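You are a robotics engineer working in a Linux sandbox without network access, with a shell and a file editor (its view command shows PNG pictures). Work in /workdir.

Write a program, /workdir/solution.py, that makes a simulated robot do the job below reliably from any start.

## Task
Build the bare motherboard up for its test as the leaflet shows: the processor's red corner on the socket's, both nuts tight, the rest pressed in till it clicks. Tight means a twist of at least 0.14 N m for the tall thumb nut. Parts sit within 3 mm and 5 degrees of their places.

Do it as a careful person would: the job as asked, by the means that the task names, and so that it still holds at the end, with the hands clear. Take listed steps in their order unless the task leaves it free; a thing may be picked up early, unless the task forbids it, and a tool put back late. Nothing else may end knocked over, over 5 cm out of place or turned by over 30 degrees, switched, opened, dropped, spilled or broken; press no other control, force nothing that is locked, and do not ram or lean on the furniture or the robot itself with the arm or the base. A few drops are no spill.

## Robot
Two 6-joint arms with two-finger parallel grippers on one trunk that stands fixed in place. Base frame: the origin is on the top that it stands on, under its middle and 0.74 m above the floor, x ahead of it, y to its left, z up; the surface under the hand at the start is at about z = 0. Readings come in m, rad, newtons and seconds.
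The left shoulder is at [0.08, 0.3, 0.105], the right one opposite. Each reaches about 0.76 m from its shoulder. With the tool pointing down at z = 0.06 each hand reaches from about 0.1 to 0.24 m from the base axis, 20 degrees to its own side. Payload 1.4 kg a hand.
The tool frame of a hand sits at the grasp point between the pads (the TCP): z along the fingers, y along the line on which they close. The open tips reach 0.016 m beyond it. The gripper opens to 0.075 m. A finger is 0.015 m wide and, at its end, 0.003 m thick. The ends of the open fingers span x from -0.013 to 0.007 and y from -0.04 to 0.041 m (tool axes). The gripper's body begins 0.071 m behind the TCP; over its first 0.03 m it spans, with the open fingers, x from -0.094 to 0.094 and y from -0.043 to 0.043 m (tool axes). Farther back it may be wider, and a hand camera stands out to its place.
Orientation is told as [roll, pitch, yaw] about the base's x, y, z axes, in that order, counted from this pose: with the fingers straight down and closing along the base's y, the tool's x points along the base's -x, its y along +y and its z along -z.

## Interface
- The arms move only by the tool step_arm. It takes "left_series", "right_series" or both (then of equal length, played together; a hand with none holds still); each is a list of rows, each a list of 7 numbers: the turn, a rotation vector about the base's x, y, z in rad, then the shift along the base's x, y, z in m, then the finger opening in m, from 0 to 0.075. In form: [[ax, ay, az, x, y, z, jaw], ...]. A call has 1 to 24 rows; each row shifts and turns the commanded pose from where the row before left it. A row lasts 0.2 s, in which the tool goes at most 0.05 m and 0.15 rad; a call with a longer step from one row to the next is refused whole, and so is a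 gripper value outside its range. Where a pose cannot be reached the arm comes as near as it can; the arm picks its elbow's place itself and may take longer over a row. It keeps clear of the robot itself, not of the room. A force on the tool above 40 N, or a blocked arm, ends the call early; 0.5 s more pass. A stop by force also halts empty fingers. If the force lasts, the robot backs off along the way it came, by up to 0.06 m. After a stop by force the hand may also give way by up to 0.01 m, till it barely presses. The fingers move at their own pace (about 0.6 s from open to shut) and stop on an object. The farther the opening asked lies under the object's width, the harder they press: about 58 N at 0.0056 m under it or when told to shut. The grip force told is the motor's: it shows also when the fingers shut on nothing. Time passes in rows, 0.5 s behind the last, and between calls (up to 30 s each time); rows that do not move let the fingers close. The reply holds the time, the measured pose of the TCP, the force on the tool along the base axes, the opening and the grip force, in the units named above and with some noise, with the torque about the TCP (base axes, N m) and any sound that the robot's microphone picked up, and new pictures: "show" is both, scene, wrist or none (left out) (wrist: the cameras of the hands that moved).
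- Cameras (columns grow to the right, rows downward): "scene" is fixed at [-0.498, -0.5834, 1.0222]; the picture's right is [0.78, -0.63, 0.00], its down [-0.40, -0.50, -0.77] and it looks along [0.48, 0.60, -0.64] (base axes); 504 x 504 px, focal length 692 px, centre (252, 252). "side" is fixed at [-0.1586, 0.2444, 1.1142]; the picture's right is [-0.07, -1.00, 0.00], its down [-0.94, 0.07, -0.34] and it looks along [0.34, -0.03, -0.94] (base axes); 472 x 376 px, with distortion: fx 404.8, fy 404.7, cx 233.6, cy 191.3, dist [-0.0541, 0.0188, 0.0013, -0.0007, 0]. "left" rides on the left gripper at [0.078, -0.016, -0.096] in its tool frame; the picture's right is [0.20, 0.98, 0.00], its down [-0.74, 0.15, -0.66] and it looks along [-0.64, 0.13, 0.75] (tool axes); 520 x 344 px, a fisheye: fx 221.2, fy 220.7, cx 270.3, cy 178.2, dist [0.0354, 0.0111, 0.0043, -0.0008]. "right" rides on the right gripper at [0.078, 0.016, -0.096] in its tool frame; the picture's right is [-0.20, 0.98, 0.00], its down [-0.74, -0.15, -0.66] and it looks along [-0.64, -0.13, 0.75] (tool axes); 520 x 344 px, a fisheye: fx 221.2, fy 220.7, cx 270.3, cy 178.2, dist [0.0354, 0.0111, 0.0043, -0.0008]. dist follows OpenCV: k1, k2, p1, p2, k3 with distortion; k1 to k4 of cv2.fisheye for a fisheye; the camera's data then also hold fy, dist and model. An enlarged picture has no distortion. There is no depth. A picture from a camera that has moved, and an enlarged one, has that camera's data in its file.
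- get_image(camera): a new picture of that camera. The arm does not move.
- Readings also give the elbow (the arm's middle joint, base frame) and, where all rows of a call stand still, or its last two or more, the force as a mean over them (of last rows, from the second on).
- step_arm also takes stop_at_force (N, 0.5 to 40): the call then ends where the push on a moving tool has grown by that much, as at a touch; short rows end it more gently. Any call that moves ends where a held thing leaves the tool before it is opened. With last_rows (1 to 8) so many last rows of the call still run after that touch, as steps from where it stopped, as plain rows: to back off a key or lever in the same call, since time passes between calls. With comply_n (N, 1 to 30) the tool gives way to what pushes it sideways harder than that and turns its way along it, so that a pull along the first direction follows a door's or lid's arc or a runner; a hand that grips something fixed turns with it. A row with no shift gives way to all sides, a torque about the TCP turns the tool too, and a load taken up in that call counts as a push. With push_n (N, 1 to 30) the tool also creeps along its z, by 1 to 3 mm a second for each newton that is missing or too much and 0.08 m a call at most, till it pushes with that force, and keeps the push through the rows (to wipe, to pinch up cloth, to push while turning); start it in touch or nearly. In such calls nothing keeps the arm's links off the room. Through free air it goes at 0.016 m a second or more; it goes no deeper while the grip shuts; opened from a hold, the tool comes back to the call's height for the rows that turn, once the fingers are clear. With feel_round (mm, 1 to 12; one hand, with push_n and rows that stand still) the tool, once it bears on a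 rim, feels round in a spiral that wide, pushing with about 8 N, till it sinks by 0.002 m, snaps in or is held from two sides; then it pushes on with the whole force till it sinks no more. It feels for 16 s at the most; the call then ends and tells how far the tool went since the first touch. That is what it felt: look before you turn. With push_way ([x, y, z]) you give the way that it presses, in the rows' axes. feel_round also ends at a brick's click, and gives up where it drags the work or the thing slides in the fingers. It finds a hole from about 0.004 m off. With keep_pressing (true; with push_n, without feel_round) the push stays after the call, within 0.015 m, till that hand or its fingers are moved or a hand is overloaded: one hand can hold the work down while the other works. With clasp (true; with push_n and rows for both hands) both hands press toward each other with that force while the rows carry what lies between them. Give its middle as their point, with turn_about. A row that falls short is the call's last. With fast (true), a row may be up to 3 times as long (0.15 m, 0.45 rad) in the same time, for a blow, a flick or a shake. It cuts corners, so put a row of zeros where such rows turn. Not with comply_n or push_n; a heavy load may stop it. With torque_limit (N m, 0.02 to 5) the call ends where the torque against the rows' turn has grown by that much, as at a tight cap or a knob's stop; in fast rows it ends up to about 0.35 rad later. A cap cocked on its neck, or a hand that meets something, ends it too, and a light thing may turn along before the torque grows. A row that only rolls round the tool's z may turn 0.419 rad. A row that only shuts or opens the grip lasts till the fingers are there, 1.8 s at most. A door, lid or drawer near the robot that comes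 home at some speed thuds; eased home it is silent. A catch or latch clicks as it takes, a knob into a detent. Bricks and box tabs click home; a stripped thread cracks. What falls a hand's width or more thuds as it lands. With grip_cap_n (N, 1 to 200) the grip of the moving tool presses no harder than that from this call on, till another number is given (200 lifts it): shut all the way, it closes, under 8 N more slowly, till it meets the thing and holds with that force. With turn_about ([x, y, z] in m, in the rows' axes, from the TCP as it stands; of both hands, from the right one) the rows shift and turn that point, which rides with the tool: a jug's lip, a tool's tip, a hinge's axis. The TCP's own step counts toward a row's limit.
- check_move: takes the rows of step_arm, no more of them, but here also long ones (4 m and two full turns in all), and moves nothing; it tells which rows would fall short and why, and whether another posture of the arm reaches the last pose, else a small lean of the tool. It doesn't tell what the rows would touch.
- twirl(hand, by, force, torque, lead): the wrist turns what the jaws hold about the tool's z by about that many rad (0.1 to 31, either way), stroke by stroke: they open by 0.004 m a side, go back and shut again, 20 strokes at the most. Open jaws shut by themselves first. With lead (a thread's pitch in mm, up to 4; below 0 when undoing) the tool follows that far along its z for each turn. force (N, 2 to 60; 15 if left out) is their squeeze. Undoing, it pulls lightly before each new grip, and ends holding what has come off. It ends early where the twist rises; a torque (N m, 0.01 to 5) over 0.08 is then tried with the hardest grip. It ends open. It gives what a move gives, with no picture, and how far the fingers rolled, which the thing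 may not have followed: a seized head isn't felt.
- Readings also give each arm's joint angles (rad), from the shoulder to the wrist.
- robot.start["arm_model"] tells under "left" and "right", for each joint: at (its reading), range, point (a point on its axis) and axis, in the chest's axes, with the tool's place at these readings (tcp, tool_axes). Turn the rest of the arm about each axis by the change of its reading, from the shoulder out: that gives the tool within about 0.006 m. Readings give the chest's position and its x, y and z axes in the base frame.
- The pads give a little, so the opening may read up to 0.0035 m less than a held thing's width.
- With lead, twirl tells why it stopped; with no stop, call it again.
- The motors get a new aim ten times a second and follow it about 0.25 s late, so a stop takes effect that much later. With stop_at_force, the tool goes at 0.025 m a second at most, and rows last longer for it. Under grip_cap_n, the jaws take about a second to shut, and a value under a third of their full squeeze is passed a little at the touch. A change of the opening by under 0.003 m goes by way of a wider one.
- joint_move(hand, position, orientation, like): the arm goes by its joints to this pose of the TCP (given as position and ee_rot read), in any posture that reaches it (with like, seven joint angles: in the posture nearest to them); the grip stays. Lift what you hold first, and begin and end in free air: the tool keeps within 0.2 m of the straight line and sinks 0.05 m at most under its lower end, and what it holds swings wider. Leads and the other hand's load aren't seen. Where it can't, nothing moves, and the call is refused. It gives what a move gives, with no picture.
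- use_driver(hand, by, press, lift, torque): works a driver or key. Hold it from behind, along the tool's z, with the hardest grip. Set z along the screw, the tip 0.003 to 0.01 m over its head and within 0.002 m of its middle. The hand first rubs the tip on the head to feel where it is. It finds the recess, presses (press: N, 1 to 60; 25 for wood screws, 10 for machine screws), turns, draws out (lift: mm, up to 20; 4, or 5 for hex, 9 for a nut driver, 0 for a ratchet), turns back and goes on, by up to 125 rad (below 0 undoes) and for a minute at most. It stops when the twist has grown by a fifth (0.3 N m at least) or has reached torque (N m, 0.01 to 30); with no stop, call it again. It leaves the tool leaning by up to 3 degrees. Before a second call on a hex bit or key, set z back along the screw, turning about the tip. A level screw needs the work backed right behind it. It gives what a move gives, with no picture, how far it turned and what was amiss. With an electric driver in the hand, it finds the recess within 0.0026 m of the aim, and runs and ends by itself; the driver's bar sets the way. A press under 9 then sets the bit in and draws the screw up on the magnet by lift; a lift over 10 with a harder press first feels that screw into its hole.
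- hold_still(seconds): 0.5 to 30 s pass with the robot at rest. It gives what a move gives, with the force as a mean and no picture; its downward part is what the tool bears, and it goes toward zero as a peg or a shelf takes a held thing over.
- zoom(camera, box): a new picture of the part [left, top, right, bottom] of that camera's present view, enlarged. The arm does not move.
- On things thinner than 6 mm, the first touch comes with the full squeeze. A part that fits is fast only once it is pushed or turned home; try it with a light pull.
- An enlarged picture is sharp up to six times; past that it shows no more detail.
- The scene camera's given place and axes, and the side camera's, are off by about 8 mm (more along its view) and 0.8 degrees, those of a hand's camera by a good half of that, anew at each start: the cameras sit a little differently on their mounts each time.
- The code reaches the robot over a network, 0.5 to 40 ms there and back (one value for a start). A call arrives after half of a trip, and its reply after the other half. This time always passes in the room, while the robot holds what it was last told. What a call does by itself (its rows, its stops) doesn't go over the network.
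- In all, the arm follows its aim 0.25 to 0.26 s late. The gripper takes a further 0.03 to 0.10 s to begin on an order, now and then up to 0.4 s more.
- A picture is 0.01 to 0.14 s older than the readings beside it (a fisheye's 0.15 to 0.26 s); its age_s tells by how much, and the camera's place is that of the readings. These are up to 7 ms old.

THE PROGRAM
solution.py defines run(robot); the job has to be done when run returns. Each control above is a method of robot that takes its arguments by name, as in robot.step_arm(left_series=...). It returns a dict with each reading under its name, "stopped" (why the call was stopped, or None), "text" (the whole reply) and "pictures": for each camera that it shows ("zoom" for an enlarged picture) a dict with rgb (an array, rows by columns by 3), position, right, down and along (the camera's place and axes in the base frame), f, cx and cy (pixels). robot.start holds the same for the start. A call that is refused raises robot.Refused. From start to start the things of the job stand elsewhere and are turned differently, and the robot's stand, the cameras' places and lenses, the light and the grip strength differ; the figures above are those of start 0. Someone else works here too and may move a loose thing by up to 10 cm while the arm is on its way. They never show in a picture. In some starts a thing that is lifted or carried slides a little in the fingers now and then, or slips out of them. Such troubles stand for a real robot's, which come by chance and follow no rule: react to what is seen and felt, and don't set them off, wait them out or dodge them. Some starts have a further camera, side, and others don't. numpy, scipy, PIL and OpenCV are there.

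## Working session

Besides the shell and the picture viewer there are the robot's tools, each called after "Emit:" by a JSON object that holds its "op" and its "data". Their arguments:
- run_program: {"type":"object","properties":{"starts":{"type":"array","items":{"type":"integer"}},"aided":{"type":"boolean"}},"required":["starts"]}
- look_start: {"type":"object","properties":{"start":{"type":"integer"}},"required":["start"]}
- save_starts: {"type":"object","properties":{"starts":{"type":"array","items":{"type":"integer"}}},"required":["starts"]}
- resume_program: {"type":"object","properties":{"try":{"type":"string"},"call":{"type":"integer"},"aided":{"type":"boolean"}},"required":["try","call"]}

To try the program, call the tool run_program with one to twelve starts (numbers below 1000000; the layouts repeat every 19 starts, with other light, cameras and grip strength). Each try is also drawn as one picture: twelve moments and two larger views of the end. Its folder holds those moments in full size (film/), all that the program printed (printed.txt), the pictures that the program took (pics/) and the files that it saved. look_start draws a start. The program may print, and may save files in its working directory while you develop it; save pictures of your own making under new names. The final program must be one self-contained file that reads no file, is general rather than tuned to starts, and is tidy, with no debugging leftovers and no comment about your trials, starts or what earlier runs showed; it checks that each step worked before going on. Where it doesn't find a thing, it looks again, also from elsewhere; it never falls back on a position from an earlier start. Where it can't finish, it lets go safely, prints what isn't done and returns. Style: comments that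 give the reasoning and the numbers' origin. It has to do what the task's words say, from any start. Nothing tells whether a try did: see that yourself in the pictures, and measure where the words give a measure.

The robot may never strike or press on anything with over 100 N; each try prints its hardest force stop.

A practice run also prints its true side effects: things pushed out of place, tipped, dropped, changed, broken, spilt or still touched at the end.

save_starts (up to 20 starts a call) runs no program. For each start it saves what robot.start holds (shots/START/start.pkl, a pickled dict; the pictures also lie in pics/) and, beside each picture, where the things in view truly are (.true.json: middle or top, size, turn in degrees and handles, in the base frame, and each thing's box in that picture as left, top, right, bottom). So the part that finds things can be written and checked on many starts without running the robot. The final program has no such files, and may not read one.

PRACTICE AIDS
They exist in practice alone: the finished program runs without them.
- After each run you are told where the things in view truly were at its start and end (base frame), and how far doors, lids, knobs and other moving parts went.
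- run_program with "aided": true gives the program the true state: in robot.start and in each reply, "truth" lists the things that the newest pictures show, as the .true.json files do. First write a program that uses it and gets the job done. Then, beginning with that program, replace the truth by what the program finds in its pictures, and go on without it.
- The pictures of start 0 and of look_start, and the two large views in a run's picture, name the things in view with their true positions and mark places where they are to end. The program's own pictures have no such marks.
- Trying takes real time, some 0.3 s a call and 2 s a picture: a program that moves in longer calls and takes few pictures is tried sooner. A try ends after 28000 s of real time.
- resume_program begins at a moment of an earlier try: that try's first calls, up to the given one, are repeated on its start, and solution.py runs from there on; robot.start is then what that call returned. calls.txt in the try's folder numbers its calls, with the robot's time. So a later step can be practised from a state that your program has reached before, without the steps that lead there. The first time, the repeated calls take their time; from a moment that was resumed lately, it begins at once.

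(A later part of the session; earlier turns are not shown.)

```bash
cd /workdir; cat src/n_nuts.py src/o_job.py
```

```text
from m_handle import *


# ---------------------------------------------------------------------------------------------
# Turning the thumb nuts
# ---------------------------------------------------------------------------------------------

PITCH = 0.7 * MM     # of the M4 studs
BAR_TOP = 46.3 * MM  # where a nut meets the cooler's bar
# The twist is read with some 0.06 N m of the wrist's friction in it, and 0.03 N m of noise. At this
# reading the nut bears the 0.14 N m that is asked for, and half as much again.
TIGHT = 0.28


def over_nut(nut, yaws, rise=0.0):
    """Tool poses with the fingertips 7 mm down the nut's head, but above the cooler's rim."""
    tips = max(nut.pose[2, 3] + 30 * MM, 75.5 * MM)
    return pose([*nut.pose[:2, 3], tips + TIP + rise], rot(np.outer(yaws, Z)) @ np.diag([-1.0, 1, -1]))


def longest_stroke(bench, nut):
    """The arm that can turn the nut farthest at a time, and the clockwise yaws of its stroke."""
    yaws, strokes = np.arange(0, -4 * np.pi, -1 / 16), []
    for arm in bench.arms:
        q, room = arm.calibration.posture(np.array([over_nut(nut, yaws, rise) for rise in (0, 12 * MM)]))
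        free = ((room > 0.04) & (guard_gap(arm.linkage, q) > 25 * MM) & (np.abs(q[..., 5]) < 1.8)).all(0)
        strokes += [(arm, run[1:]) for run in np.split(yaws, np.flatnonzero(~free))]
    arm, yaws = max(strokes, key=lambda stroke: len(stroke[1]))
    if len(yaws) < 6:
        raise Trouble('no hand can turn it')
    return arm, yaws


def stroke(arm, nut, yaws, firmly):
    """Grips the nut, turns it and goes back. A light grip slips before it can do harm; a firm one
    turns step by step and stops once the nut is tight. Gives the angle and the highest twist."""
    def aims(rise):
        return arm.linkage.tool(arm.calibration.posture(over_nut(nut, yaws, rise))[0])

    arm.bench.other(arm).park()
    arm.jaw = 26 * MM
    arm.travel(arm.posture(over_nut(nut, yaws, 12 * MM)[0]))
    if not all(arm.settle(over_nut(nut, yaws, rise)[0], 1.3, 1.2, 0.02) for rise in (10 * MM, 0)):
        raise Trouble('something keeps the fingers from it')
    arm.set_jaw(0, grip_cap_n=200 if firmly else 10)
    turning, k, twists = aims(-1.5 * MM), 0, [0.0]  # a little low, so that the thread bites
    while k < len(yaws) - 1 and twists[-1] < TIGHT:
        snug = twists[-1] > 0.6 * TIGHT or k < 2
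        end = min(k + (1 if snug else 3) if firmly else len(yaws), len(yaws) - 1)
        arm.play(turning[end:k:-2][::-1])
        twist = arm.twist
        if twist > 0.8 * TIGHT:
            arm.bench.wait()  # the nut creeps on for a moment, and a second reading evens out the noise
        k, twists = end, twists + [(twist + arm.twist) / 2]
    arm.bench.log('stroke', firmly, k, (np.array(twists[1:]) * 100).astype(int), arm.opening / MM, at=(nut, nut.pose))
    arm.glide(arm.tool)
    arm.set_jaw(26 * MM)
    arm.shift(12 * MM * Z)
    arm.play(aims(12 * MM)[k::-2])
    angle = yaws[0] - yaws[k]
    nut.pose[2, 3] = max(nut.pose[2, 3] - angle / (2 * np.pi) * PITCH, BAR_TOP)
    return angle, max(twists)


def start_nut(bench, nut, seat):
    """Sets a nut on its stud, which then tells its place better than any picture."""
    install(bench, nut, seat)
    nut.pose = seat.copy()


def run_down(bench, nut):
    """Spins a nut down to just short of the bar: tight on one side alone, it would tip the cooler."""
    arm, yaws = longest_stroke(bench, nut)
    while nut.pose[2, 3] > BAR_TOP + 1.2 * MM:
        stroke(arm, nut, yaws, False)


def tighten(bench, nuts):
    """The nuts take turns, a stroke each, which keeps the cooler level. As each may ease the other,
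    this goes on till both are tight at once, or have long been so nearly tight that the pads slip."""
    strokes, total, firm = [longest_stroke(bench, nut) for nut in nuts], 0.0, [0, 0]
    for k in itertools.cycle((1, 0)):
        angle, twist = stroke(strokes[k][0], nuts[k], strokes[k][1], True)
        total += angle
        firm[k] = firm[k] + (3 if twist >= TIGHT and angle < 1 else 1) if twist > 0.8 * TIGHT else 0
        if min(firm) >= 3:
            return
        if total > 120:  # rad: more than both whole threads
            raise Trouble('a nut does not get tight')
from n_nuts import *


# ---------------------------------------------------------------------------------------------
# The job
# ---------------------------------------------------------------------------------------------

def get_ready(bench):
    """Raises the hands, and finds the board, the arms' errors and the parts."""
    for arm in bench.arms[::-1]:
        arm.slide(nudged(arm.linkage.tool(arm.first_q), (0, -0.35, 0, 0, 0, 0.11)), 30 * MM)
    bench.find_board()
    for arm in bench.arms:
        for swing in (0, 0.6, -0.6):  # the fingers may not stand out against what lies behind them
            arm.travel(arm.RESTING + (0, 0, 0, 0, swing, 0))
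            if arm.find_fingers():
                break


def find_parts(bench):
    bench.place_stand()
    for _ in range(2):
        missing = [thing for thing in bench.things if thing.pose is None]
        if missing:
            bench.search(missing)


def check_cooler(bench, cooler, nuts):
    """Tight nuts must also be down on the bar, and the cooler still in its seat."""
    for thing in nuts + [cooler]:
        check_seat(bench, thing, thing.pose)


def fit_fan(bench, fan, cooler):
    """The fan sits in the cooler, wherever the nuts have drawn that."""
    place = min(COOLER.seats[0] @ COOLER.turns, key=lambda place: gap_between(place, cooler.pose)[1])
    install(bench, fan, cooler.pose @ inv(place) @ FAN.seats[0])


def steps(bench):
    """The leaflet's steps in their order: what each is called, and a function with its arguments."""
    def of(kind):
        return [thing for thing in bench.things if thing.kind is kind]

    yield 'finding the board', get_ready
    for arm in bench.arms:
        yield 'calibrating the %s arm' % arm.side, Bench.calibrate, arm
    yield 'finding the parts', find_parts
    for kind in KINDS:
        for thing, seat in zip(of(kind), kind.seats):
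            if kind is NUT:
                yield 'setting a nut on', start_nut, thing, seat
                yield 'running the nut down', run_down, thing
            elif kind is FAN:
                yield 'fitting the fan', fit_fan, thing, *of(COOLER)
            else:
                yield 'fitting the ' + kind.name, install, thing, seat
        if kind is NUT:
            yield 'tightening the nuts', tighten, of(NUT)
            yield 'checking the cooler', check_cooler, *of(COOLER), of(NUT)


def persist(bench, name, action, *arguments):
    """Does a step, and after trouble begins it anew. Tells whether it was done."""
    for attempt in range(10):
        try:
            if attempt:
                recover(bench)
            action(bench, *arguments)
            return True
        except (Trouble, bench.robot.Refused) as trouble:
            bench.log('TROUBLE', name, trouble)
            print('%s: %s' % (name, trouble))
    return False


def clear_hands(bench):
    for arm in bench.arms:
        if arm.load:
            lay_open(bench, arm.load)
    recover(bench)


def run(robot):
    bench = Bench(robot)
    left = list(itertools.dropwhile(lambda step: persist(bench, *step), steps(bench)))
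    left += [] if persist(bench, 'clearing the hands', clear_hands) else [('clearing the hands',)]
    print('Not done: ' + ', '.join(step[0] for step in left) if left else 'The board is built up.')
```

```bash
cd /workdir; cat src/a_geometry.py src/b_kinematics.py src/d_station.py src/e_hand.py
```

```text
import itertools
import re

import cv2
import numpy as np
from scipy.spatial.transform import Rotation

MM = 1e-3
DEG = np.pi / 180
X, Y, Z = np.eye(3)


# ---------------------------------------------------------------------------------------------
# Geometry. A pose is a 4 x 4 matrix; most functions also take stacks of them.
# ---------------------------------------------------------------------------------------------

def norm(v):
    return np.linalg.norm(v, axis=-1)


def unit(v):
    v = np.asarray(v, float)
    return v / np.maximum(norm(v), 1e-12)[..., None]


def dot(a, b):
    return np.einsum('...i,...i->...', a, b)


def wrap(angle):
    return (angle + np.pi) % (2 * np.pi) - np.pi


def rot(vector):
    """Rotation matrices of rotation vectors."""
    vector = np.array(vector, float)
    return Rotation.from_rotvec(vector.reshape(-1, 3)).as_matrix().reshape(vector.shape + (3,))


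def rotvec(matrix):
    """Rotation vectors of rotation matrices or poses."""
    matrix = np.array(matrix[..., :3, :3])
    return Rotation.from_matrix(matrix.reshape(-1, 3, 3)).as_rotvec().reshape(matrix.shape[:-1])


def pose(place=(0, 0, 0), turn=np.eye(3)):
    place, turn = np.asarray(place, float), np.asarray(turn, float)
    out = np.zeros(np.broadcast_shapes(place.shape[:-1], turn.shape[:-2]) + (4, 4))
    out[..., :3, :3], out[..., :3, 3], out[..., 3, 3] = turn, place, 1
    return out


def turned(vector):
    return pose(turn=rot(vector))


def inv(frame):
    back = np.swapaxes(frame[..., :3, :3], -1, -2)
    return pose(-np.einsum('...ij,...j->...i', back, frame[..., :3, 3]), back)


def apply(frame, points):
    """Points (n x 3, or a single one) given in a frame, in the axes that the frame is given in."""
    points = np.asarray(points)
    if points.ndim == 1:
        return frame[..., :3, :3] @ points + frame[..., :3, 3]
    return points @ np.swapaxes(frame[..., :3, :3], -1, -2) + frame[..., None, :3, 3]


def shifted(frame, by):
    return pose(frame[..., :3, 3] + by, frame[..., :3, :3])


def nudged(frame, step):
    """The pose turned about its own origin by step[:3] and shifted by step[3:], in outer axes."""
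    step = np.asarray(step, float)
    return pose(frame[..., :3, 3] + step[..., 3:], rot(step[..., :3]) @ frame[..., :3, :3])


def step_between(start, end):
    """The step that nudges one pose into another: also the form of a row of step_arm."""
    turn = rotvec(end[..., :3, :3] @ np.swapaxes(start[..., :3, :3], -1, -2))
    return np.concatenate([turn, end[..., :3, 3] - start[..., :3, 3]], axis=-1)


def gap_between(a, b):
    """Distance and angle between poses."""
    step = step_between(a, b)
    return norm(step[..., 3:]), norm(step[..., :3])


def facing(z):
    """Axes whose z points this way."""
    z = unit(z)
    x = unit(np.cross(z, np.eye(3)[np.argmin(np.abs(z), -1)]))
    return np.stack([x, np.cross(z, x), z], -1)


def around(points, reach):
    """Points that lie this far from the given ones along each axis."""
    return (np.reshape(points, (-1, 1, 3)) + reach * np.r_[np.eye(3), -np.eye(3)]).reshape(-1, 3)


def whitener(covariance):
    return np.linalg.inv(np.linalg.cholesky(covariance))


def spread(turn, shift):
    """A covariance of a pose from the spreads of its turn and of its shift."""
    return np.diag(np.r_[turn * np.ones(3), shift * np.ones(3)] ** 2)


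def carried(covariance, lever=np.zeros(3), turn=np.eye(3)):
    """A pose's covariance as it is for a point at this lever from its origin, in turned axes."""
    change = np.eye(6)
    change[3:, :3] = np.cross(lever, np.eye(3))
    change = np.kron(np.eye(2), turn) @ change
    return change @ covariance @ change.T
from a_geometry import *


# ---------------------------------------------------------------------------------------------
# Kinematics
# ---------------------------------------------------------------------------------------------

class Linkage:
    """One arm: a yaw joint, three pitch joints in an upright plane, a side swing and a roll.

    All lengths, signs and ranges are taken from the robot's own arm model. Postures are six
    angles with the same signs for both arms; zero swing means fingers in the arm's plane."""

    JOINTS = [0, 1, 3, 4, 5, 6]  # the third of the seven reported joints does not move

    def __init__(self, model, chest):
        points = np.array(model['point'])[self.JOINTS] + chest
        axes = np.array(model['axis'])[self.JOINTS]
        tool = pose(np.array(model['tcp']) + chest, np.array(model['tool_axes']).T)
        wrist = points[4] + axes[4] * dot(points[5] - points[4], axes[4])
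        self.foot = np.array([*points[0, :2], points[1, 2]])
        self.reach_out = norm(points[1] - self.foot)
        self.lengths = norm(np.diff([points[1], points[2], points[3], wrist], axis=0))
        self.wrist = apply(inv(tool), wrist) * [1, 0, 1]
        here = self.solve(tool)[0]
        self.signs = np.sign(dot(self.chain(here)[2], axes))
        self.zero = np.array(model['at'])[self.JOINTS] - self.signs * here
        ends = (np.array(model['range'])[self.JOINTS].T - self.zero) * self.signs
        self.low, self.high = ends.min(0), ends.max(0)
        # A straight elbow and a swing of a right angle are singular, so they count as ends too.
        self.low[2], self.low[4], self.high[4] = 0.25, -1.4, 1.4

    def chain(self, q):
        """Tool pose, and a point on and the direction of each joint's axis."""
        q = np.asarray(q, float)
        out = np.stack([np.cos(q[..., 0]), np.sin(q[..., 0]), 0 * q[..., 0]], -1)
        side = np.cross(Z, out)
        points = [self.foot + 0 * out, self.foot + self.reach_out * out]
        pitches = np.cumsum(q[..., 1:4], axis=-1)
        for k, length in enumerate(self.lengths):
            link = np.sin(pitches[..., k, None]) * out + np.cos(pitches[..., k, None]) * Z
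            points.append(points[-1] + length * link)
        swing_axis = np.cross(side, link)
        swing, roll = q[..., 4, None], q[..., 5, None]
        z = np.cos(swing) * link - np.sin(swing) * side
        x = np.cos(roll) * swing_axis + np.sin(roll) * np.cross(z, swing_axis)
        turn = np.stack([x, np.cross(z, x), z], -1)
        tool = pose(points[-1] - turn @ self.wrist, turn)
        axes = [Z + 0 * out, side, side, side, swing_axis, z]
        return tool, np.stack(points + [points[-1]], -2), np.stack(axes, -2)

    def tool(self, q):
        return self.chain(q)[0]

    def skeleton(self, q):
        """The tool's pose, and shoulder, elbow, the forearm's two ends and the swing motor's."""
        tool, points, axes = self.chain(q)
        shoulder, elbow, pitch, wrist = (points[..., k, :] for k in (1, 2, 3, 4))
        crook = elbow + 0.06 * np.cross(unit(pitch - elbow), axes[..., 2, :])
        return tool, np.stack([shoulder, elbow, crook, pitch, wrist - 0.065 * axes[..., 4, :], wrist], -2)

    def solve(self, tool):
        """The elbow-up posture of a tool pose, with the wrist outward, and whether there is one."""
        wrist = apply(tool, self.wrist) - self.foot
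        yaw = np.arctan2(wrist[..., 1], wrist[..., 0])
        out = unit(wrist * [1, 1, 0])
        side = np.cross(Z, out)
        x, z = tool[..., :3, 0], tool[..., :3, 2]
        upper, fore, last = self.lengths
        swing_axis = unit(np.cross(side, z))
        link = np.cross(swing_axis, side)
        span = wrist - last * link - self.reach_out * out
        cosine = (dot(span, span) - upper ** 2 - fore ** 2) / (2 * upper * fore)
        elbow = np.arccos(np.clip(cosine, -1, 1))
        shoulder = (np.arctan2(dot(span, out), span[..., 2])
                    - np.arctan2(fore * np.sin(elbow), upper + fore * np.cos(elbow)))
        pitch = wrap(np.arctan2(dot(link, out), link[..., 2]) - shoulder - elbow)
        swing = np.arctan2(-dot(z, side), dot(z, link))
        roll = np.arctan2(dot(x, np.cross(z, swing_axis)), dot(x, swing_axis))
        return np.stack([yaw, shoulder, elbow, pitch, swing, roll], -1), np.abs(cosine) < 1

    def room(self, q):
        """How far the joint nearest to its end is from it."""
        return np.minimum(q - self.low, self.high - q).min(-1)


def read_pose(reading, side):
    """The tool pose in a reply; its angles count from fingers down, closing along y."""
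    turn = Rotation.from_euler('xyz', reading[side + '_ee_rot']).as_matrix()
    return pose(reading[side + '_position'], turn @ np.diag([-1.0, 1, -1]))
from c_shapes import *


# ---------------------------------------------------------------------------------------------
# The test station, measured from close pictures. Its frame is the program's world frame: the
# origin is on the table under the board's middle, x points to the ports, z up.
# ---------------------------------------------------------------------------------------------

MAT_TOP, PCB_TOP = 12.0, 31.0


def board_solids():
    def on_pcb(x, y, length, width, height, colour, **more):
        return block(x, y, length, width, PCB_TOP, PCB_TOP + height, colour, **more)

    solids = block(0, 0, 202, 240, MAT_TOP, PCB_TOP - 6, 'black', fillet=2.5)
    solids += block(0, 0, 191.6, 229.6, PCB_TOP - 1, PCB_TOP, 'blue', fillet=0.4)
    solids += rim(6, -40, 44.3, 44.3, 3, PCB_TOP, PCB_TOP + 6.1, 'white')
    solids += on_pcb(6, -40, 38.3, 38.3, 3.9, 'white')
    solids += block(6, -40, 34, 34, PCB_TOP + 3.9, PCB_TOP + 4, 'gold')
    for x, y, length, width in ((55, -40, 18.5, 60.5), (-68, 86, 36.5, 36.5)):
        solids += rim(x, y, length, width, 2, PCB_TOP, PCB_TOP + 4.3, 'black')
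        solids += on_pcb(x, y, length - 4, width - 4, 1.3, 'black', share=0)
    solids += on_pcb(-52, -40, 6, 138.5, 8, 'black') + on_pcb(-75, -40, 6, 138.5, 8, 'black')
    solids += on_pcb(12, 62, 90, 7.9, 11, 'white') + on_pcb(46, 100, 27, 7.8, 10.9, 'black')
    solids += on_pcb(-18, 101, 9.8, 12.8, 8, 'red') + on_pcb(-22, 36, 9.2, 16.8, 8, 'blue')
    solids += on_pcb(-78, 50, 6.8, 14.8, 7.8, 'black') + on_pcb(-34, 84, 14.2, 14.2, 1.3, 'black')
    solids += on_pcb(10, -107.5, 52, 9, 11, 'white')
    solids += rod(28, 36, 20, PCB_TOP, PCB_TOP + 4, 'metal')
    for y, width, height, colour in ((14, 16, 15, 'metal'), (-14, 30, 12, 'blue'),
                                     (-46, 16, 16, 'metal'), (-68, 18, 16, 'metal'),
                                     (-92, 12, 15, 'white')):
        solids += on_pcb(87, y, 17, width, height, colour)
    capacitors = ([(39, -8 - 9 * k) for k in range(8)] + [(20 + 12 * k, 80) for k in range(4)]
                  + [(50, 30), (60, 30), (52, -92), (62, -92)])
    for x, y in capacitors:
        solids += rod(x, y, 6, PCB_TOP, PCB_TOP + 6, 'metal')
    for x, y in itertools.product((-88, 88), (-106, 106)):
        solids += rod(x, y, 6, PCB_TOP, PCB_TOP + 1.5, 'metal')
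    for y in (4, -84):
        solids += rod(6, y, 4, PCB_TOP, PCB_TOP + 24.5, 'metal')
    return solids


def holder_solids():
    """The slots, posts, nest and pins on the mat, in which the parts may be laid out."""
    solids = []
    for x, y, length, width, top in (
            (55.5, 290.3, 90, 7.8, 20.3), (7, 290.3, 6, 8, 42.2), (111.5, 290.3, 6, 8, 42.2),
            (85.4, 232.3, 27, 7.8, 20.3), (60.6, 232.3, 6, 8, 42.2), (108.6, 232.3, 6, 8, 42.2),
            (-4.6, 172.3, 10, 13.2, 20.3), (55.5, 172.3, 7.7, 15.2, 20.3),
            (115.3, 172.3, 9.5, 17.1, 20.3), (97, -245, 6, 139, 21.4), (139, -245, 6, 139, 21.4),
            (-115, -178, 41.4, 41.4, 24)):
        solids += block(x, y, length, width, MAT_TOP, top, 'metal')
    solids += rim(-115, -178, 41.4, 41.4, 1.3, 24, 26.8, 'metal')
    for x, y in ((-27, -165), (33, -165), (-47, -224), (-47, -312), (30, -224), (30, -312)):
        solids += rod(x, y, 4, MAT_TOP, 25, 'metal')
    return solids


BOARD = Shape(board_solids())
HOLDERS = Shape(holder_solids(), 2)
# The mat bears pale lettering, the table a rectangle of yellow tape.
MAT = Shape(box(-155, 165, -340, 340, 0, MAT_TOP - 1, 'other')
            + box(-155, 165, -340, 340, MAT_TOP - 1, MAT_TOP, 'mat')
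            + box(-151, -135, -98, 98, MAT_TOP, MAT_TOP + 0.1, 'metal', share=0), 5)
TABLE = Shape(box(-360, 380, -630, 520, -50, 0, 'table') + rim(-85, 283, 524, 455, 12, 0, 0.1, 'gold'), 100)
# What bounds the work place: the leaflet behind the mat, a wall to its left, laundry to its right.
SURROUNDINGS = Shape(
    [Solid([(x, y, z) for x, z in ((184, 0), (378, 0), (281, 268)) for y in (-222, 204)], 'other'),
     Solid([(x, y, z) for z, half, near in ((0, 140, -365), (100, 110, -400), (145, 60, -440))
            for x in (-half, half) for y in (near, -1000 - near)], 'other')]
    + box(-600, 600, 490, 590, 0, 900, 'other'), 100)
# Till a place has been seen, a part may stand there up to the graphics card's height.
UNSEEN = Shape(box(-330, 300, -480, 485, 0, 80, 'table'), 100)
STATION = [(shape, np.eye(4)) for shape in (BOARD, HOLDERS, MAT, TABLE, SURROUNDINGS)]
from d_station import *
from functools import cached_property, lru_cache


# ---------------------------------------------------------------------------------------------
# The robot's own bulk, from the task's figures and from pictures of one hand taken by the other.
# A moving arm is a set of balls; what it must keep clear of are solids.
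# ---------------------------------------------------------------------------------------------

WIDEST = 75 * MM
TIP = 16 * MM
PAD = pose(0.7 * TIP * Z)  # about the middle of what the pads cover of a part
# Cuts through a shut finger: z, back x, front x, inner y, outer y (tool axes, mm).
FINGER = np.array([(16, -6.3, 6.5, -0.16, 2.84), (-12.2, -30, 7.6, 0.58, 7.14),
                   (-43.3, -51, 8.8, 2.6, 19.1)])
PALM = Shape(box(-94, 9, -50, 50, -85, -44, 'other'), 50)
WRIST = Shape(rod(-44, 0, 62, -200, -85, 'other') + box(-20, 80, -18, 18, -120, -100, 'other')
              + box(74, 102, -28, 28, -120, -90, 'other'), 50)
LINK = Shape(rod(0, 0, 96, -45, 290, 'other'), 50)
MOTOR = Shape(rod(0, 0, 80, -38, 100, 'other'), 50)
FOOT = Shape(rod(0, 0, 84, -103, -45, 'other') + rod(0, 0, 124, -45, 40, 'other')
             + block(0, 0, 80, 208, -105, -102, 'other'), 50)
MAST = Shape(rod(0, 0, 100, 0, 40, 'other') + rod(0, 0, 84, 40, 85, 'other')
             + [Solid([(x + a, b, z) for x, z in ((0, 85), (-110, 400)) for a in (-25, 25) for b in (-25, 25)],
                      'other')], 50)


@lru_cache(None)
def finger_shape(opening_mm):
    solids = [Solid([(x, way * (opening_mm / 2 + y), z) for z, back, front, inner, outer in cuts
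                     for x in (back, front) for y in (inner, outer)], 'black', fillet=0.7)
              for way in (1, -1) for cuts in (FINGER[:2], FINGER[1:])]
    return Shape(solids, 0.5)


def hand_bodies(tool, opening):
    return [(finger_shape(round(2 * opening / MM) / 2), tool), (PALM, tool), (WRIST, tool)]


def hand_ball_table():
    """Rows of x, y, z, radius, and the share of the opening by which the ball moves along y."""
    balls, z = [], 14.6
    while z > -50:
        front, inner, outer = (np.interp(-z, -FINGER[:, 0], FINGER[:, k]) for k in (2, 3, 4))
        back = np.interp(-z, (-16, 3, 19, 31, 39, 44), (-6, -20, -33, -47, -66, -94))
        radius = (outer - inner) / 2
        for x in np.linspace(back + radius, front - radius, 5):
            balls += [(x, way * (inner + radius), z, radius, way / 2) for way in (1, -1)]
        z -= 1.7 * radius
    balls += [(x, y, -72, 16, 0) for x in (-79, -56, -32, -8) for y in (-28, 0, 28)]
    balls += [(x, 0, -110, 14, 0) for x in (5, 30, 55)] + [(88, y, -105, 17, 0) for y in (-14, 14)]
    balls += [(-44, 0, z, 32, 0) for z in (-105, -135, -165)]
    return np.array(balls) * [MM, MM, MM, MM, 1]


def along_arm(*places):
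    """Points along the arm, as mixes of the six points of its skeleton."""
    return np.maximum(1 - np.abs(np.subtract.outer(places, range(6))), 0)


HAND_BALLS = hand_ball_table()
HAND_RADII = HAND_BALLS[:, 3]
OUTER_BALLS = [0, 1, -5, -4]  # the fingertips and the camera, which may meet their own arm
LINK_BALLS = along_arm(0.55, 0.8, 1, 2, 2.25, 2.5, 2.75, 3, 4, 4.5)
LINK_RADIUS = 42 * MM
# The robot keeps clear of itself by coarser shapes. These balls foretell most of what it refuses.
GUARD_HAND = np.array([(x, y, -58, 26) for x in (-71, -8) for y in (-39, 39)]
                      + [(75, 0, -105, 25), (-44, 0, -140, 34), (0, 0, -5, 20)]) * MM
GUARD_MAST = np.array([(0, 0, 15, 45), (0, 0, 60, 38)]
                      + [(-9 - 10 * k, 0, 100 + 30 * k, 27) for k in range(8)]) * MM
GUARD_LINKS = along_arm(0, 0.2, 0.4, 0.6, 0.8, 1, 2, 2.25, 2.5)


def guard_gap(linkage, q):
    """How far the hand is from where the robot would stop it: at its own arm, its foot or the mast."""
    tool, joints = linkage.skeleton(q)
    hand = apply(tool, GUARD_HAND[:, :3])[..., None, :]
    stand = np.r_[GUARD_MAST, [[*(linkage.foot - 0.05 * Z), 0.05]]]
    gaps = np.concatenate([norm(hand - (GUARD_LINKS @ joints)[..., None, :, :]) - LINK_RADIUS,
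                           norm(hand - stand[:, :3]) - stand[:, 3]], -1)
    return (gaps.min(-1) - GUARD_HAND[:, 3]).min(-1)


def hand_centres(tool, opening):
    spread_out = np.asarray(opening)[..., None, None] * HAND_BALLS[:, 4:] * Y
    return apply(tool, HAND_BALLS[:, :3] + spread_out)
```

```bash
cd /workdir; cat dev/exp6.py; cat dev/rec.py; cat dev/trough.py; cat dev/sum.sh; cat dev/lg.sh; ls dev runs | head -150
```

```text
import os; os.environ['OMP_NUM_THREADS']='1'
from rec import *
from m_handle import *
D=np.diag([-1.,1,-1])
def tool(p,az,el,roll=0): return pose(p,rot(Z*az)@rot(-Y*(np.pi/2+el))@D@rot(Z*roll))
S=pose((-.008,-.042,-.012))
def run(robot,v):
    st=int(os.getcwd().split('start')[-1].split('_')[0]); robot=Rec(robot); b=Bench(robot); L,R=b.arms; pics=[]
    class Enough(BaseException): pass
    def watch():
        if time.time()-robot.t0>2400: raise Enough()
    robot.watch=watch
    def pic(tag):
        im=cv2.resize(robot.zoom(camera='right',box=[120,30,400,310])['pictures']['zoom']['rgb'],(200,200)); cv2.putText(im,tag,(2,190),0,.5,(255,255,0),1); pics.append(im)
        b.log(tag,'R',(R.read@S)[:3,3]/MM,robot.last['right_force'],'L',L.read[:3,3]/MM,robot.last['left_force'],L.opening/MM,[np.array(t['centre'])/MM for t in getattr(robot,'truth',[]) if 'shirt' in t['name']]); cv2.imwrite('strip.png',np.hstack(pics)[...,::-1])
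    def both(l,r,n,**kw):
        rows={}
        for a,T in ((L,l),(R,r)):
            if T is not None:
                s=step_between(a.aim,T); rows.update(a.rows(nudged(a.aim,np.outer(np.arange(n)+1,s/n))))
        rep=b.call('step_arm',**rows,**kw)
        for a,T in ((L,l),(R,r)):
            if T is not None: a.aim=a.read if rep['stopped'] or (a.side+' hand out of reach') in rep['text'] else T
        return not rep['stopped']
    def force(): return max(norm(np.array(robot.last[s+'_force'])) for s in('left','right'))
    try:
        s=np.array([.385,-.32,.25])
        R.slide(tool(s,0,-1.1)@inv(S),.04); p=apply(R.read,np.array([0,-.039,.016]))+[-.02,.005,-.03]; d=p-L.linkage.foot; az=np.arctan2(d[1],d[0])
        T=tool(p,az,.05,0); q=L.linkage.solve(backed(T,.15))[0]
        L.play(L.aims_through([Arm.RESTING,np.r_[q[0],Arm.RESTING[1:3],.5,0,0],q])); L.slide(T,.03); L.set_jaw(0); pic('at')
        def wig(axis,w,times=1):
            c=R.aim
            for k in (1,0,-1,0)*times:
                if not both(None,c@S@turned(axis*w*k)@inv(S),int(w/.14)+1): return
        if v in (1,3):
            d=tool(p,1.0,-.3)[:3,2]; p2=p+[0,0.0,-.01]
            both(tool(p2,1.3+np.pi,.1),tool(p2-.05*d,.7,-.5)@inv(S),9); a0,c0=L.aim,R.aim
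            def to(k,n,**kw): return both(shifted(a0,k*.014*d),shifted(c0,-k*.008*d),n,**kw)
        if v==1:
            to(8,4); pic('8')
            for k in (10,12):
                if not to(k,2): break
                pic('%d'%k)
            wig(Z,.8); pic('roll'); wig(Y,.4); pic('pitch'); wig(Z,.8); pic('roll')
            for k in (14,16,18,20):
                ok=to(k,2); pic('%d'%k)
                if not ok: break
        if v==3:
            for k in (10,14,18,22):
                to(k,k//10+1,fast=True); pic('j%d'%k); to(0,8)
        if v==2:
            a0,c0=L.aim,R.aim
            def to(k,n,**kw): return both(backed(a0,.016*k),nudged(c0,[-.025*k*0,0,0,0.003*k,-.014*k,0]),n,**kw)
            for k in (6,9):
                to(k,4); pic('%d'%k); c=R.aim
                for w in (1.6,0,-1.6,0):
                    both(None,c@S@turned(Z*w)@inv(S),11); pic('r%.1f'%w)
        both(L.read,R.read,8); L.set_jaw(.06); L.slide(backed(shifted(L.aim,.05*Z),.1),.04); pic('end')
    except Enough: b.log('wall')
"""dev harness: logging robot wrapper + checkpoints"""
import sys,os,pickle,time,glob,traceback; sys.path.insert(0,'/workdir/src'); sys.path.insert(0,'/workdir/dev')
import numpy as np, cv2
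np.set_printoptions(precision=1,suppress=True,linewidth=170)
SKIP=('time_s','left_','right_','chest ','left joints allow','right joints allow','truth','stops so far')
class Rec:
    def __init__(s,robot): s._r=robot; s.start=robot.start; s.Refused=robot.Refused; s.n=0; s.f=open('log.txt','w',buffering=1); s.t=0; s.last=robot.start; s.nv=0; s.t0=time.time(); os.makedirs('v',exist_ok=True); s.all=open('replies.pkl','wb')
    def __getattr__(s,name):
        fn=getattr(s._r,name)
        def call(**kw):
            if 'watch' in vars(s): s.watch()
            try: r=fn(**kw)
            except s.Refused as e: s.log('REFUSED',name,e); raise
            s.n+=1
            if 'time_s' in r: s.t=r['time_s']; s.last=r
            if 'truth' in r and r['truth']: s.truth=r['truth']
            pickle.dump((name,kw,{k:v for k,v in r.items() if k!='pictures'}),s.all); s.all.flush()
            extra=[l for l in (r.get('text') or '').split('\n') if l and not l.startswith(SKIP)] if name not in('zoom','get_image') and 'every row is in reach' not in r['text'] else []
            if extra or r.get('stopped'): s.log('  >',name,{k:v for k,v in kw.items() if 'series' not in k},' | '.join(extra))
            return r
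        return call
    def log(s,*a,view=None,thing=None,at=None):
        if at is not None and at[1] is not None:
            from tposes import NAMES
            th,F=at; thing=(th.shape,F); m=F[:3,:3]@th.shape.middle+F[:3,3]
            c=[(m-np.array(t['centre'])+s.origin)*1e3 for t in getattr(s,'truth',[]) if NAMES.get(t['name']) is th.kind]
            a=a+(('err',min(c,key=np.linalg.norm)) if c and a[0]!='found' else ('at',(m*1e3).astype(int)))
        if view is not None:
            s.nv+=1; a=a+('v%d'%s.nv,)
            im=((view.rgb/255)**.7*255).astype(np.uint8)
            if thing is not None:
                for u in view.edges_of(thing[0],thing[1],400)[1]:
                    u=np.round(u).astype(int); im[u[1]:u[1]+2,u[0]:u[0]+2]=(255,0,255)
            cv2.imwrite('v/%d.jpg'%s.nv,im[...,::-1],[1,90]); dump((view,thing),'v/%d.pkl'%s.nv)
        print('#%d t%.0f c%.0f'%(s.n,s.t,time.process_time()),*[round(float(x),2) if isinstance(x,(float,np.floating)) else ([round(float(y),2) for y in x] if isinstance(x,list) and x and isinstance(x[0],float) else x) for x in a],file=s.f)
def _named():
    m=sys.modules.get('f_parts'); d={}
    for k,v in vars(m).items():
        if type(v).__name__ in('Shape','Kind') and k.isupper():
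            d[k]=v
            if type(v).__name__=='Kind': d[k+'.shape']=v.shape
    return d
class P(pickle.Pickler):
    def persistent_id(s,o):
        if isinstance(o,Rec): return 'robot'
        if getattr(o,'__func__',None) is Rec.log: return 'log'
        if type(o).__name__=='View': return ('view',dict(rgb=o.rgb,f=o.f,cx=o.centre[0]+.5,cy=o.centre[1]+.5),o.camera,o.doubt,o.blockers)
        if id(o) in s.ids: return s.ids[id(o)]
        if type(o).__name__=='Shape' and len(o.solids)==4 and abs(o.corners[:,2].max()-.016)<1e-9: return ('fingers',round((o.solids[0].corners[0,1]*1e3+.16)*4)/2)
def dump(o,path):
    with open(path,'wb') as f: p=P(f); p.ids={id(v):k for k,v in _named().items()}; p.dump(o)
class U(pickle.Unpickler):
    def persistent_load(s,k):
        if k=='robot': return s.robot
        if k=='log': return s.robot.log if s.robot else (lambda *a,**k:print(*a))
        if k[0]=='view': import h_edges; return h_edges.View(*k[1:])
        if k[0]=='fingers': return sys.modules['f_parts'].finger_shape(k[1])
        return _named()[k]
def undump(path,robot=None):
    import f_parts
    with open(path,'rb') as f: u=U(f); u.robot=robot; return u.load()
def rundir(a):
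    x,y=a.split('_'); return (glob.glob('/workdir/runs/%03d_*start%s'%(int(x),y))+glob.glob('/workdir/runs/%03d_*start%s_*'%(int(x),y)))[0]
def replies(a):
    out=[]
    with open(rundir(a)+'/replies.pkl','rb') as f:
        while True:
            try: out.append(pickle.load(f))
            except EOFError: return out
def logged(a,pattern):
    import re
    d=rundir(a)
    for l in open(d+'/log.txt'):
        m=re.search(r' v(\d+)$',l)
        if m and re.search(pattern,l): yield (l,)+tuple(undump(d+'/v/%s.pkl'%m[1]))
from tplan import *
import time
def attempt(b,th,seat):
    c=plan_grips(b,th,seat); return c and '%.1f%s'%(b.out[-1][2],''.join(s.how[0] for s in c[1:-1]))
def rough(b,th,seat):
    t=time.time()
    try: arm,tool,op=rough_grip(b,th)
    except Trouble: return 'NO ROUGH'
    s='rough %.1f %s g%d gap%.1f bite%.1f %s strain%.1f'%b.out[-1][1:]+' (%.0fs)'%(time.time()-t)
    arm.load,arm.hold,arm.width=th,inv(tool),op-SLACK
    try: f=lying_pose(arm,[pose(turn=th.pose[:3,:3])])
    except Trouble: arm.load=None; return s+' NO ROOM'
    arm.load=None; s+=' lay %.1f %s'%b.out[-1][1:3]
    if not (th.kind in (GRAPHICS_CARD,NETWORK_CARD,BUZZER,NUT,BUTTON) and np.sort(np.abs(f[2,:3]))[-1]>.98):
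        k=np.argmax(np.abs(f[2,:3])); v=f[:3,k]*np.sign(f[2,k]); f=nudged(f,np.r_[unit(np.cross(v,Z))*np.arccos(min(v[2],1)),0,0,0])
    th.pose=grounded(th.shape,f[None],True)[0]
    return s+' then %s'%attempt(b,th,seat)
if __name__=='__main__':
  for x in sys.argv[1:]:
    st,n=x.split(':'); b=bench(int(st))
    for K in KINDS:
        for th,seat in zip([t for t in b.things if t.kind is K],K.seats):
            if th.name.startswith(n) and th.pose is not None:
                r=attempt(b,th,seat)
                if n or not r: print(st,th.name[:5],r or rough(b,th,seat))
            th.pose=seat
#!/bin/bash
# summary of troubles of a run
for d in /workdir/runs/$(printf %03d $1)_*; do echo "== $(basename $d) $(tail -1 $d/log.txt | cut -c1-60)"; grep -E "TROUBLE|CRASH|FAILED|thud|crack" $d/log.txt | awk '{k=$0; sub(/^[^ ]+ [^ ]+ [^ ]+ /,"",k); sub(/TROUBLE /,"",k); sub(/fitting the /,"",k); if(k==p){n++} else {if(p!="")print "  " f, p, (n>1?"x" n:""); p=k; n=1; f=$1}} END{if(p!="")print "  " f, p, (n>1?"x" n:"")}' | cut -c1-130; done
#!/bin/bash
# lg.sh run_start from to [grep -v pattern]
d=$(ls -d /workdir/runs/$(printf %03d ${1%_*})_*start${1#*_} /workdir/runs/$(printf %03d ${1%_*})_*start${1#*_}_* 2>/dev/null | head -1)
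awk -v a=$2 -v b=$3 '{n=substr($1,2)+0} n>=a && n<=b' $d/log.txt | grep -v -E "${4:-NOTHING}" | awk '{k=$0; sub(/ v[0-9]+$/,"",k); if(k!=p)print; p=k}' | sed -E 's/ t[0-9]+ c[0-9]+//; s/ +/ /g; s/\[ /[/g' | cut -c1-150
dev:
__pycache__
board0.pkl
board1.pkl
build.py
cal_board.py
cal_board2.py
cal_finger.py
cal_parts.py
cal_station.py
calchk.pkl
calchk.py
calml.py
collect.py
collect2.py
collect3.py
colours.pkl
colours.py
colours2.py
data.py
drift.py
ed.py
evshow.py
exp1.py
exp2.py
exp3.py
exp4.py
exp5.py
exp6.py
fake.py
fit0.py
gchk.py
hand1.py
intr.py
js.py
kin.pkl
kinfit.py
kinfit2.py
kinx.pkl
lg.sh
lint.py
main.py
mapchk.py
matz.py
mkviews.py
mont.py
mv.py
near.py
nutlag.py
pcal.py
poses004.pkl
poses004.py
poses005.pkl
poses005.py
rec.py
rect1.py
rect2.py
rect3.py
rect4.py
replay.py
rp.py
sfm.pkl
sfm.py
show.py
show_truth.py
strips.py
sum.sh
t_kin.py
tf.sh
tfake.py
tfind.py
tplan.py
tposes.py
tr.py
trough.py
v1.py
views0.pkl
views1.pkl
views10.pkl
views11.pkl
views12.pkl
views13.pkl
views17.pkl
views2.pkl
views3.pkl
views5.pkl
views6.pkl
views7.pkl
views8.pkl
why.py

runs:
002_start0
003_start0
003_start1
003_start2
003_start3
004_start0
004_start1
004_start12
004_start16
004_start2
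004_start3
005_start11
005_start13
005_start26
005_start4
005_start7
005_start9
006_start14
006_start15
006_start23
006_start26
006_start33
006_start4
006_start42
006_start7
006_start80
007_start11
007_start9
008_start13
008_start17
008_start6
008_start9
009_start0
009_start1
009_start10
009_start11
009_start12
009_start13
009_start2
009_start3
009_start5
009_start6
009_start7
009_start8
010_start8
011_start8
012_start8
013_start8
014_start11
014_start13
014_start14
014_start15
014_start23
014_start33
014_start34
014_start4
015_start5
015_start6
```

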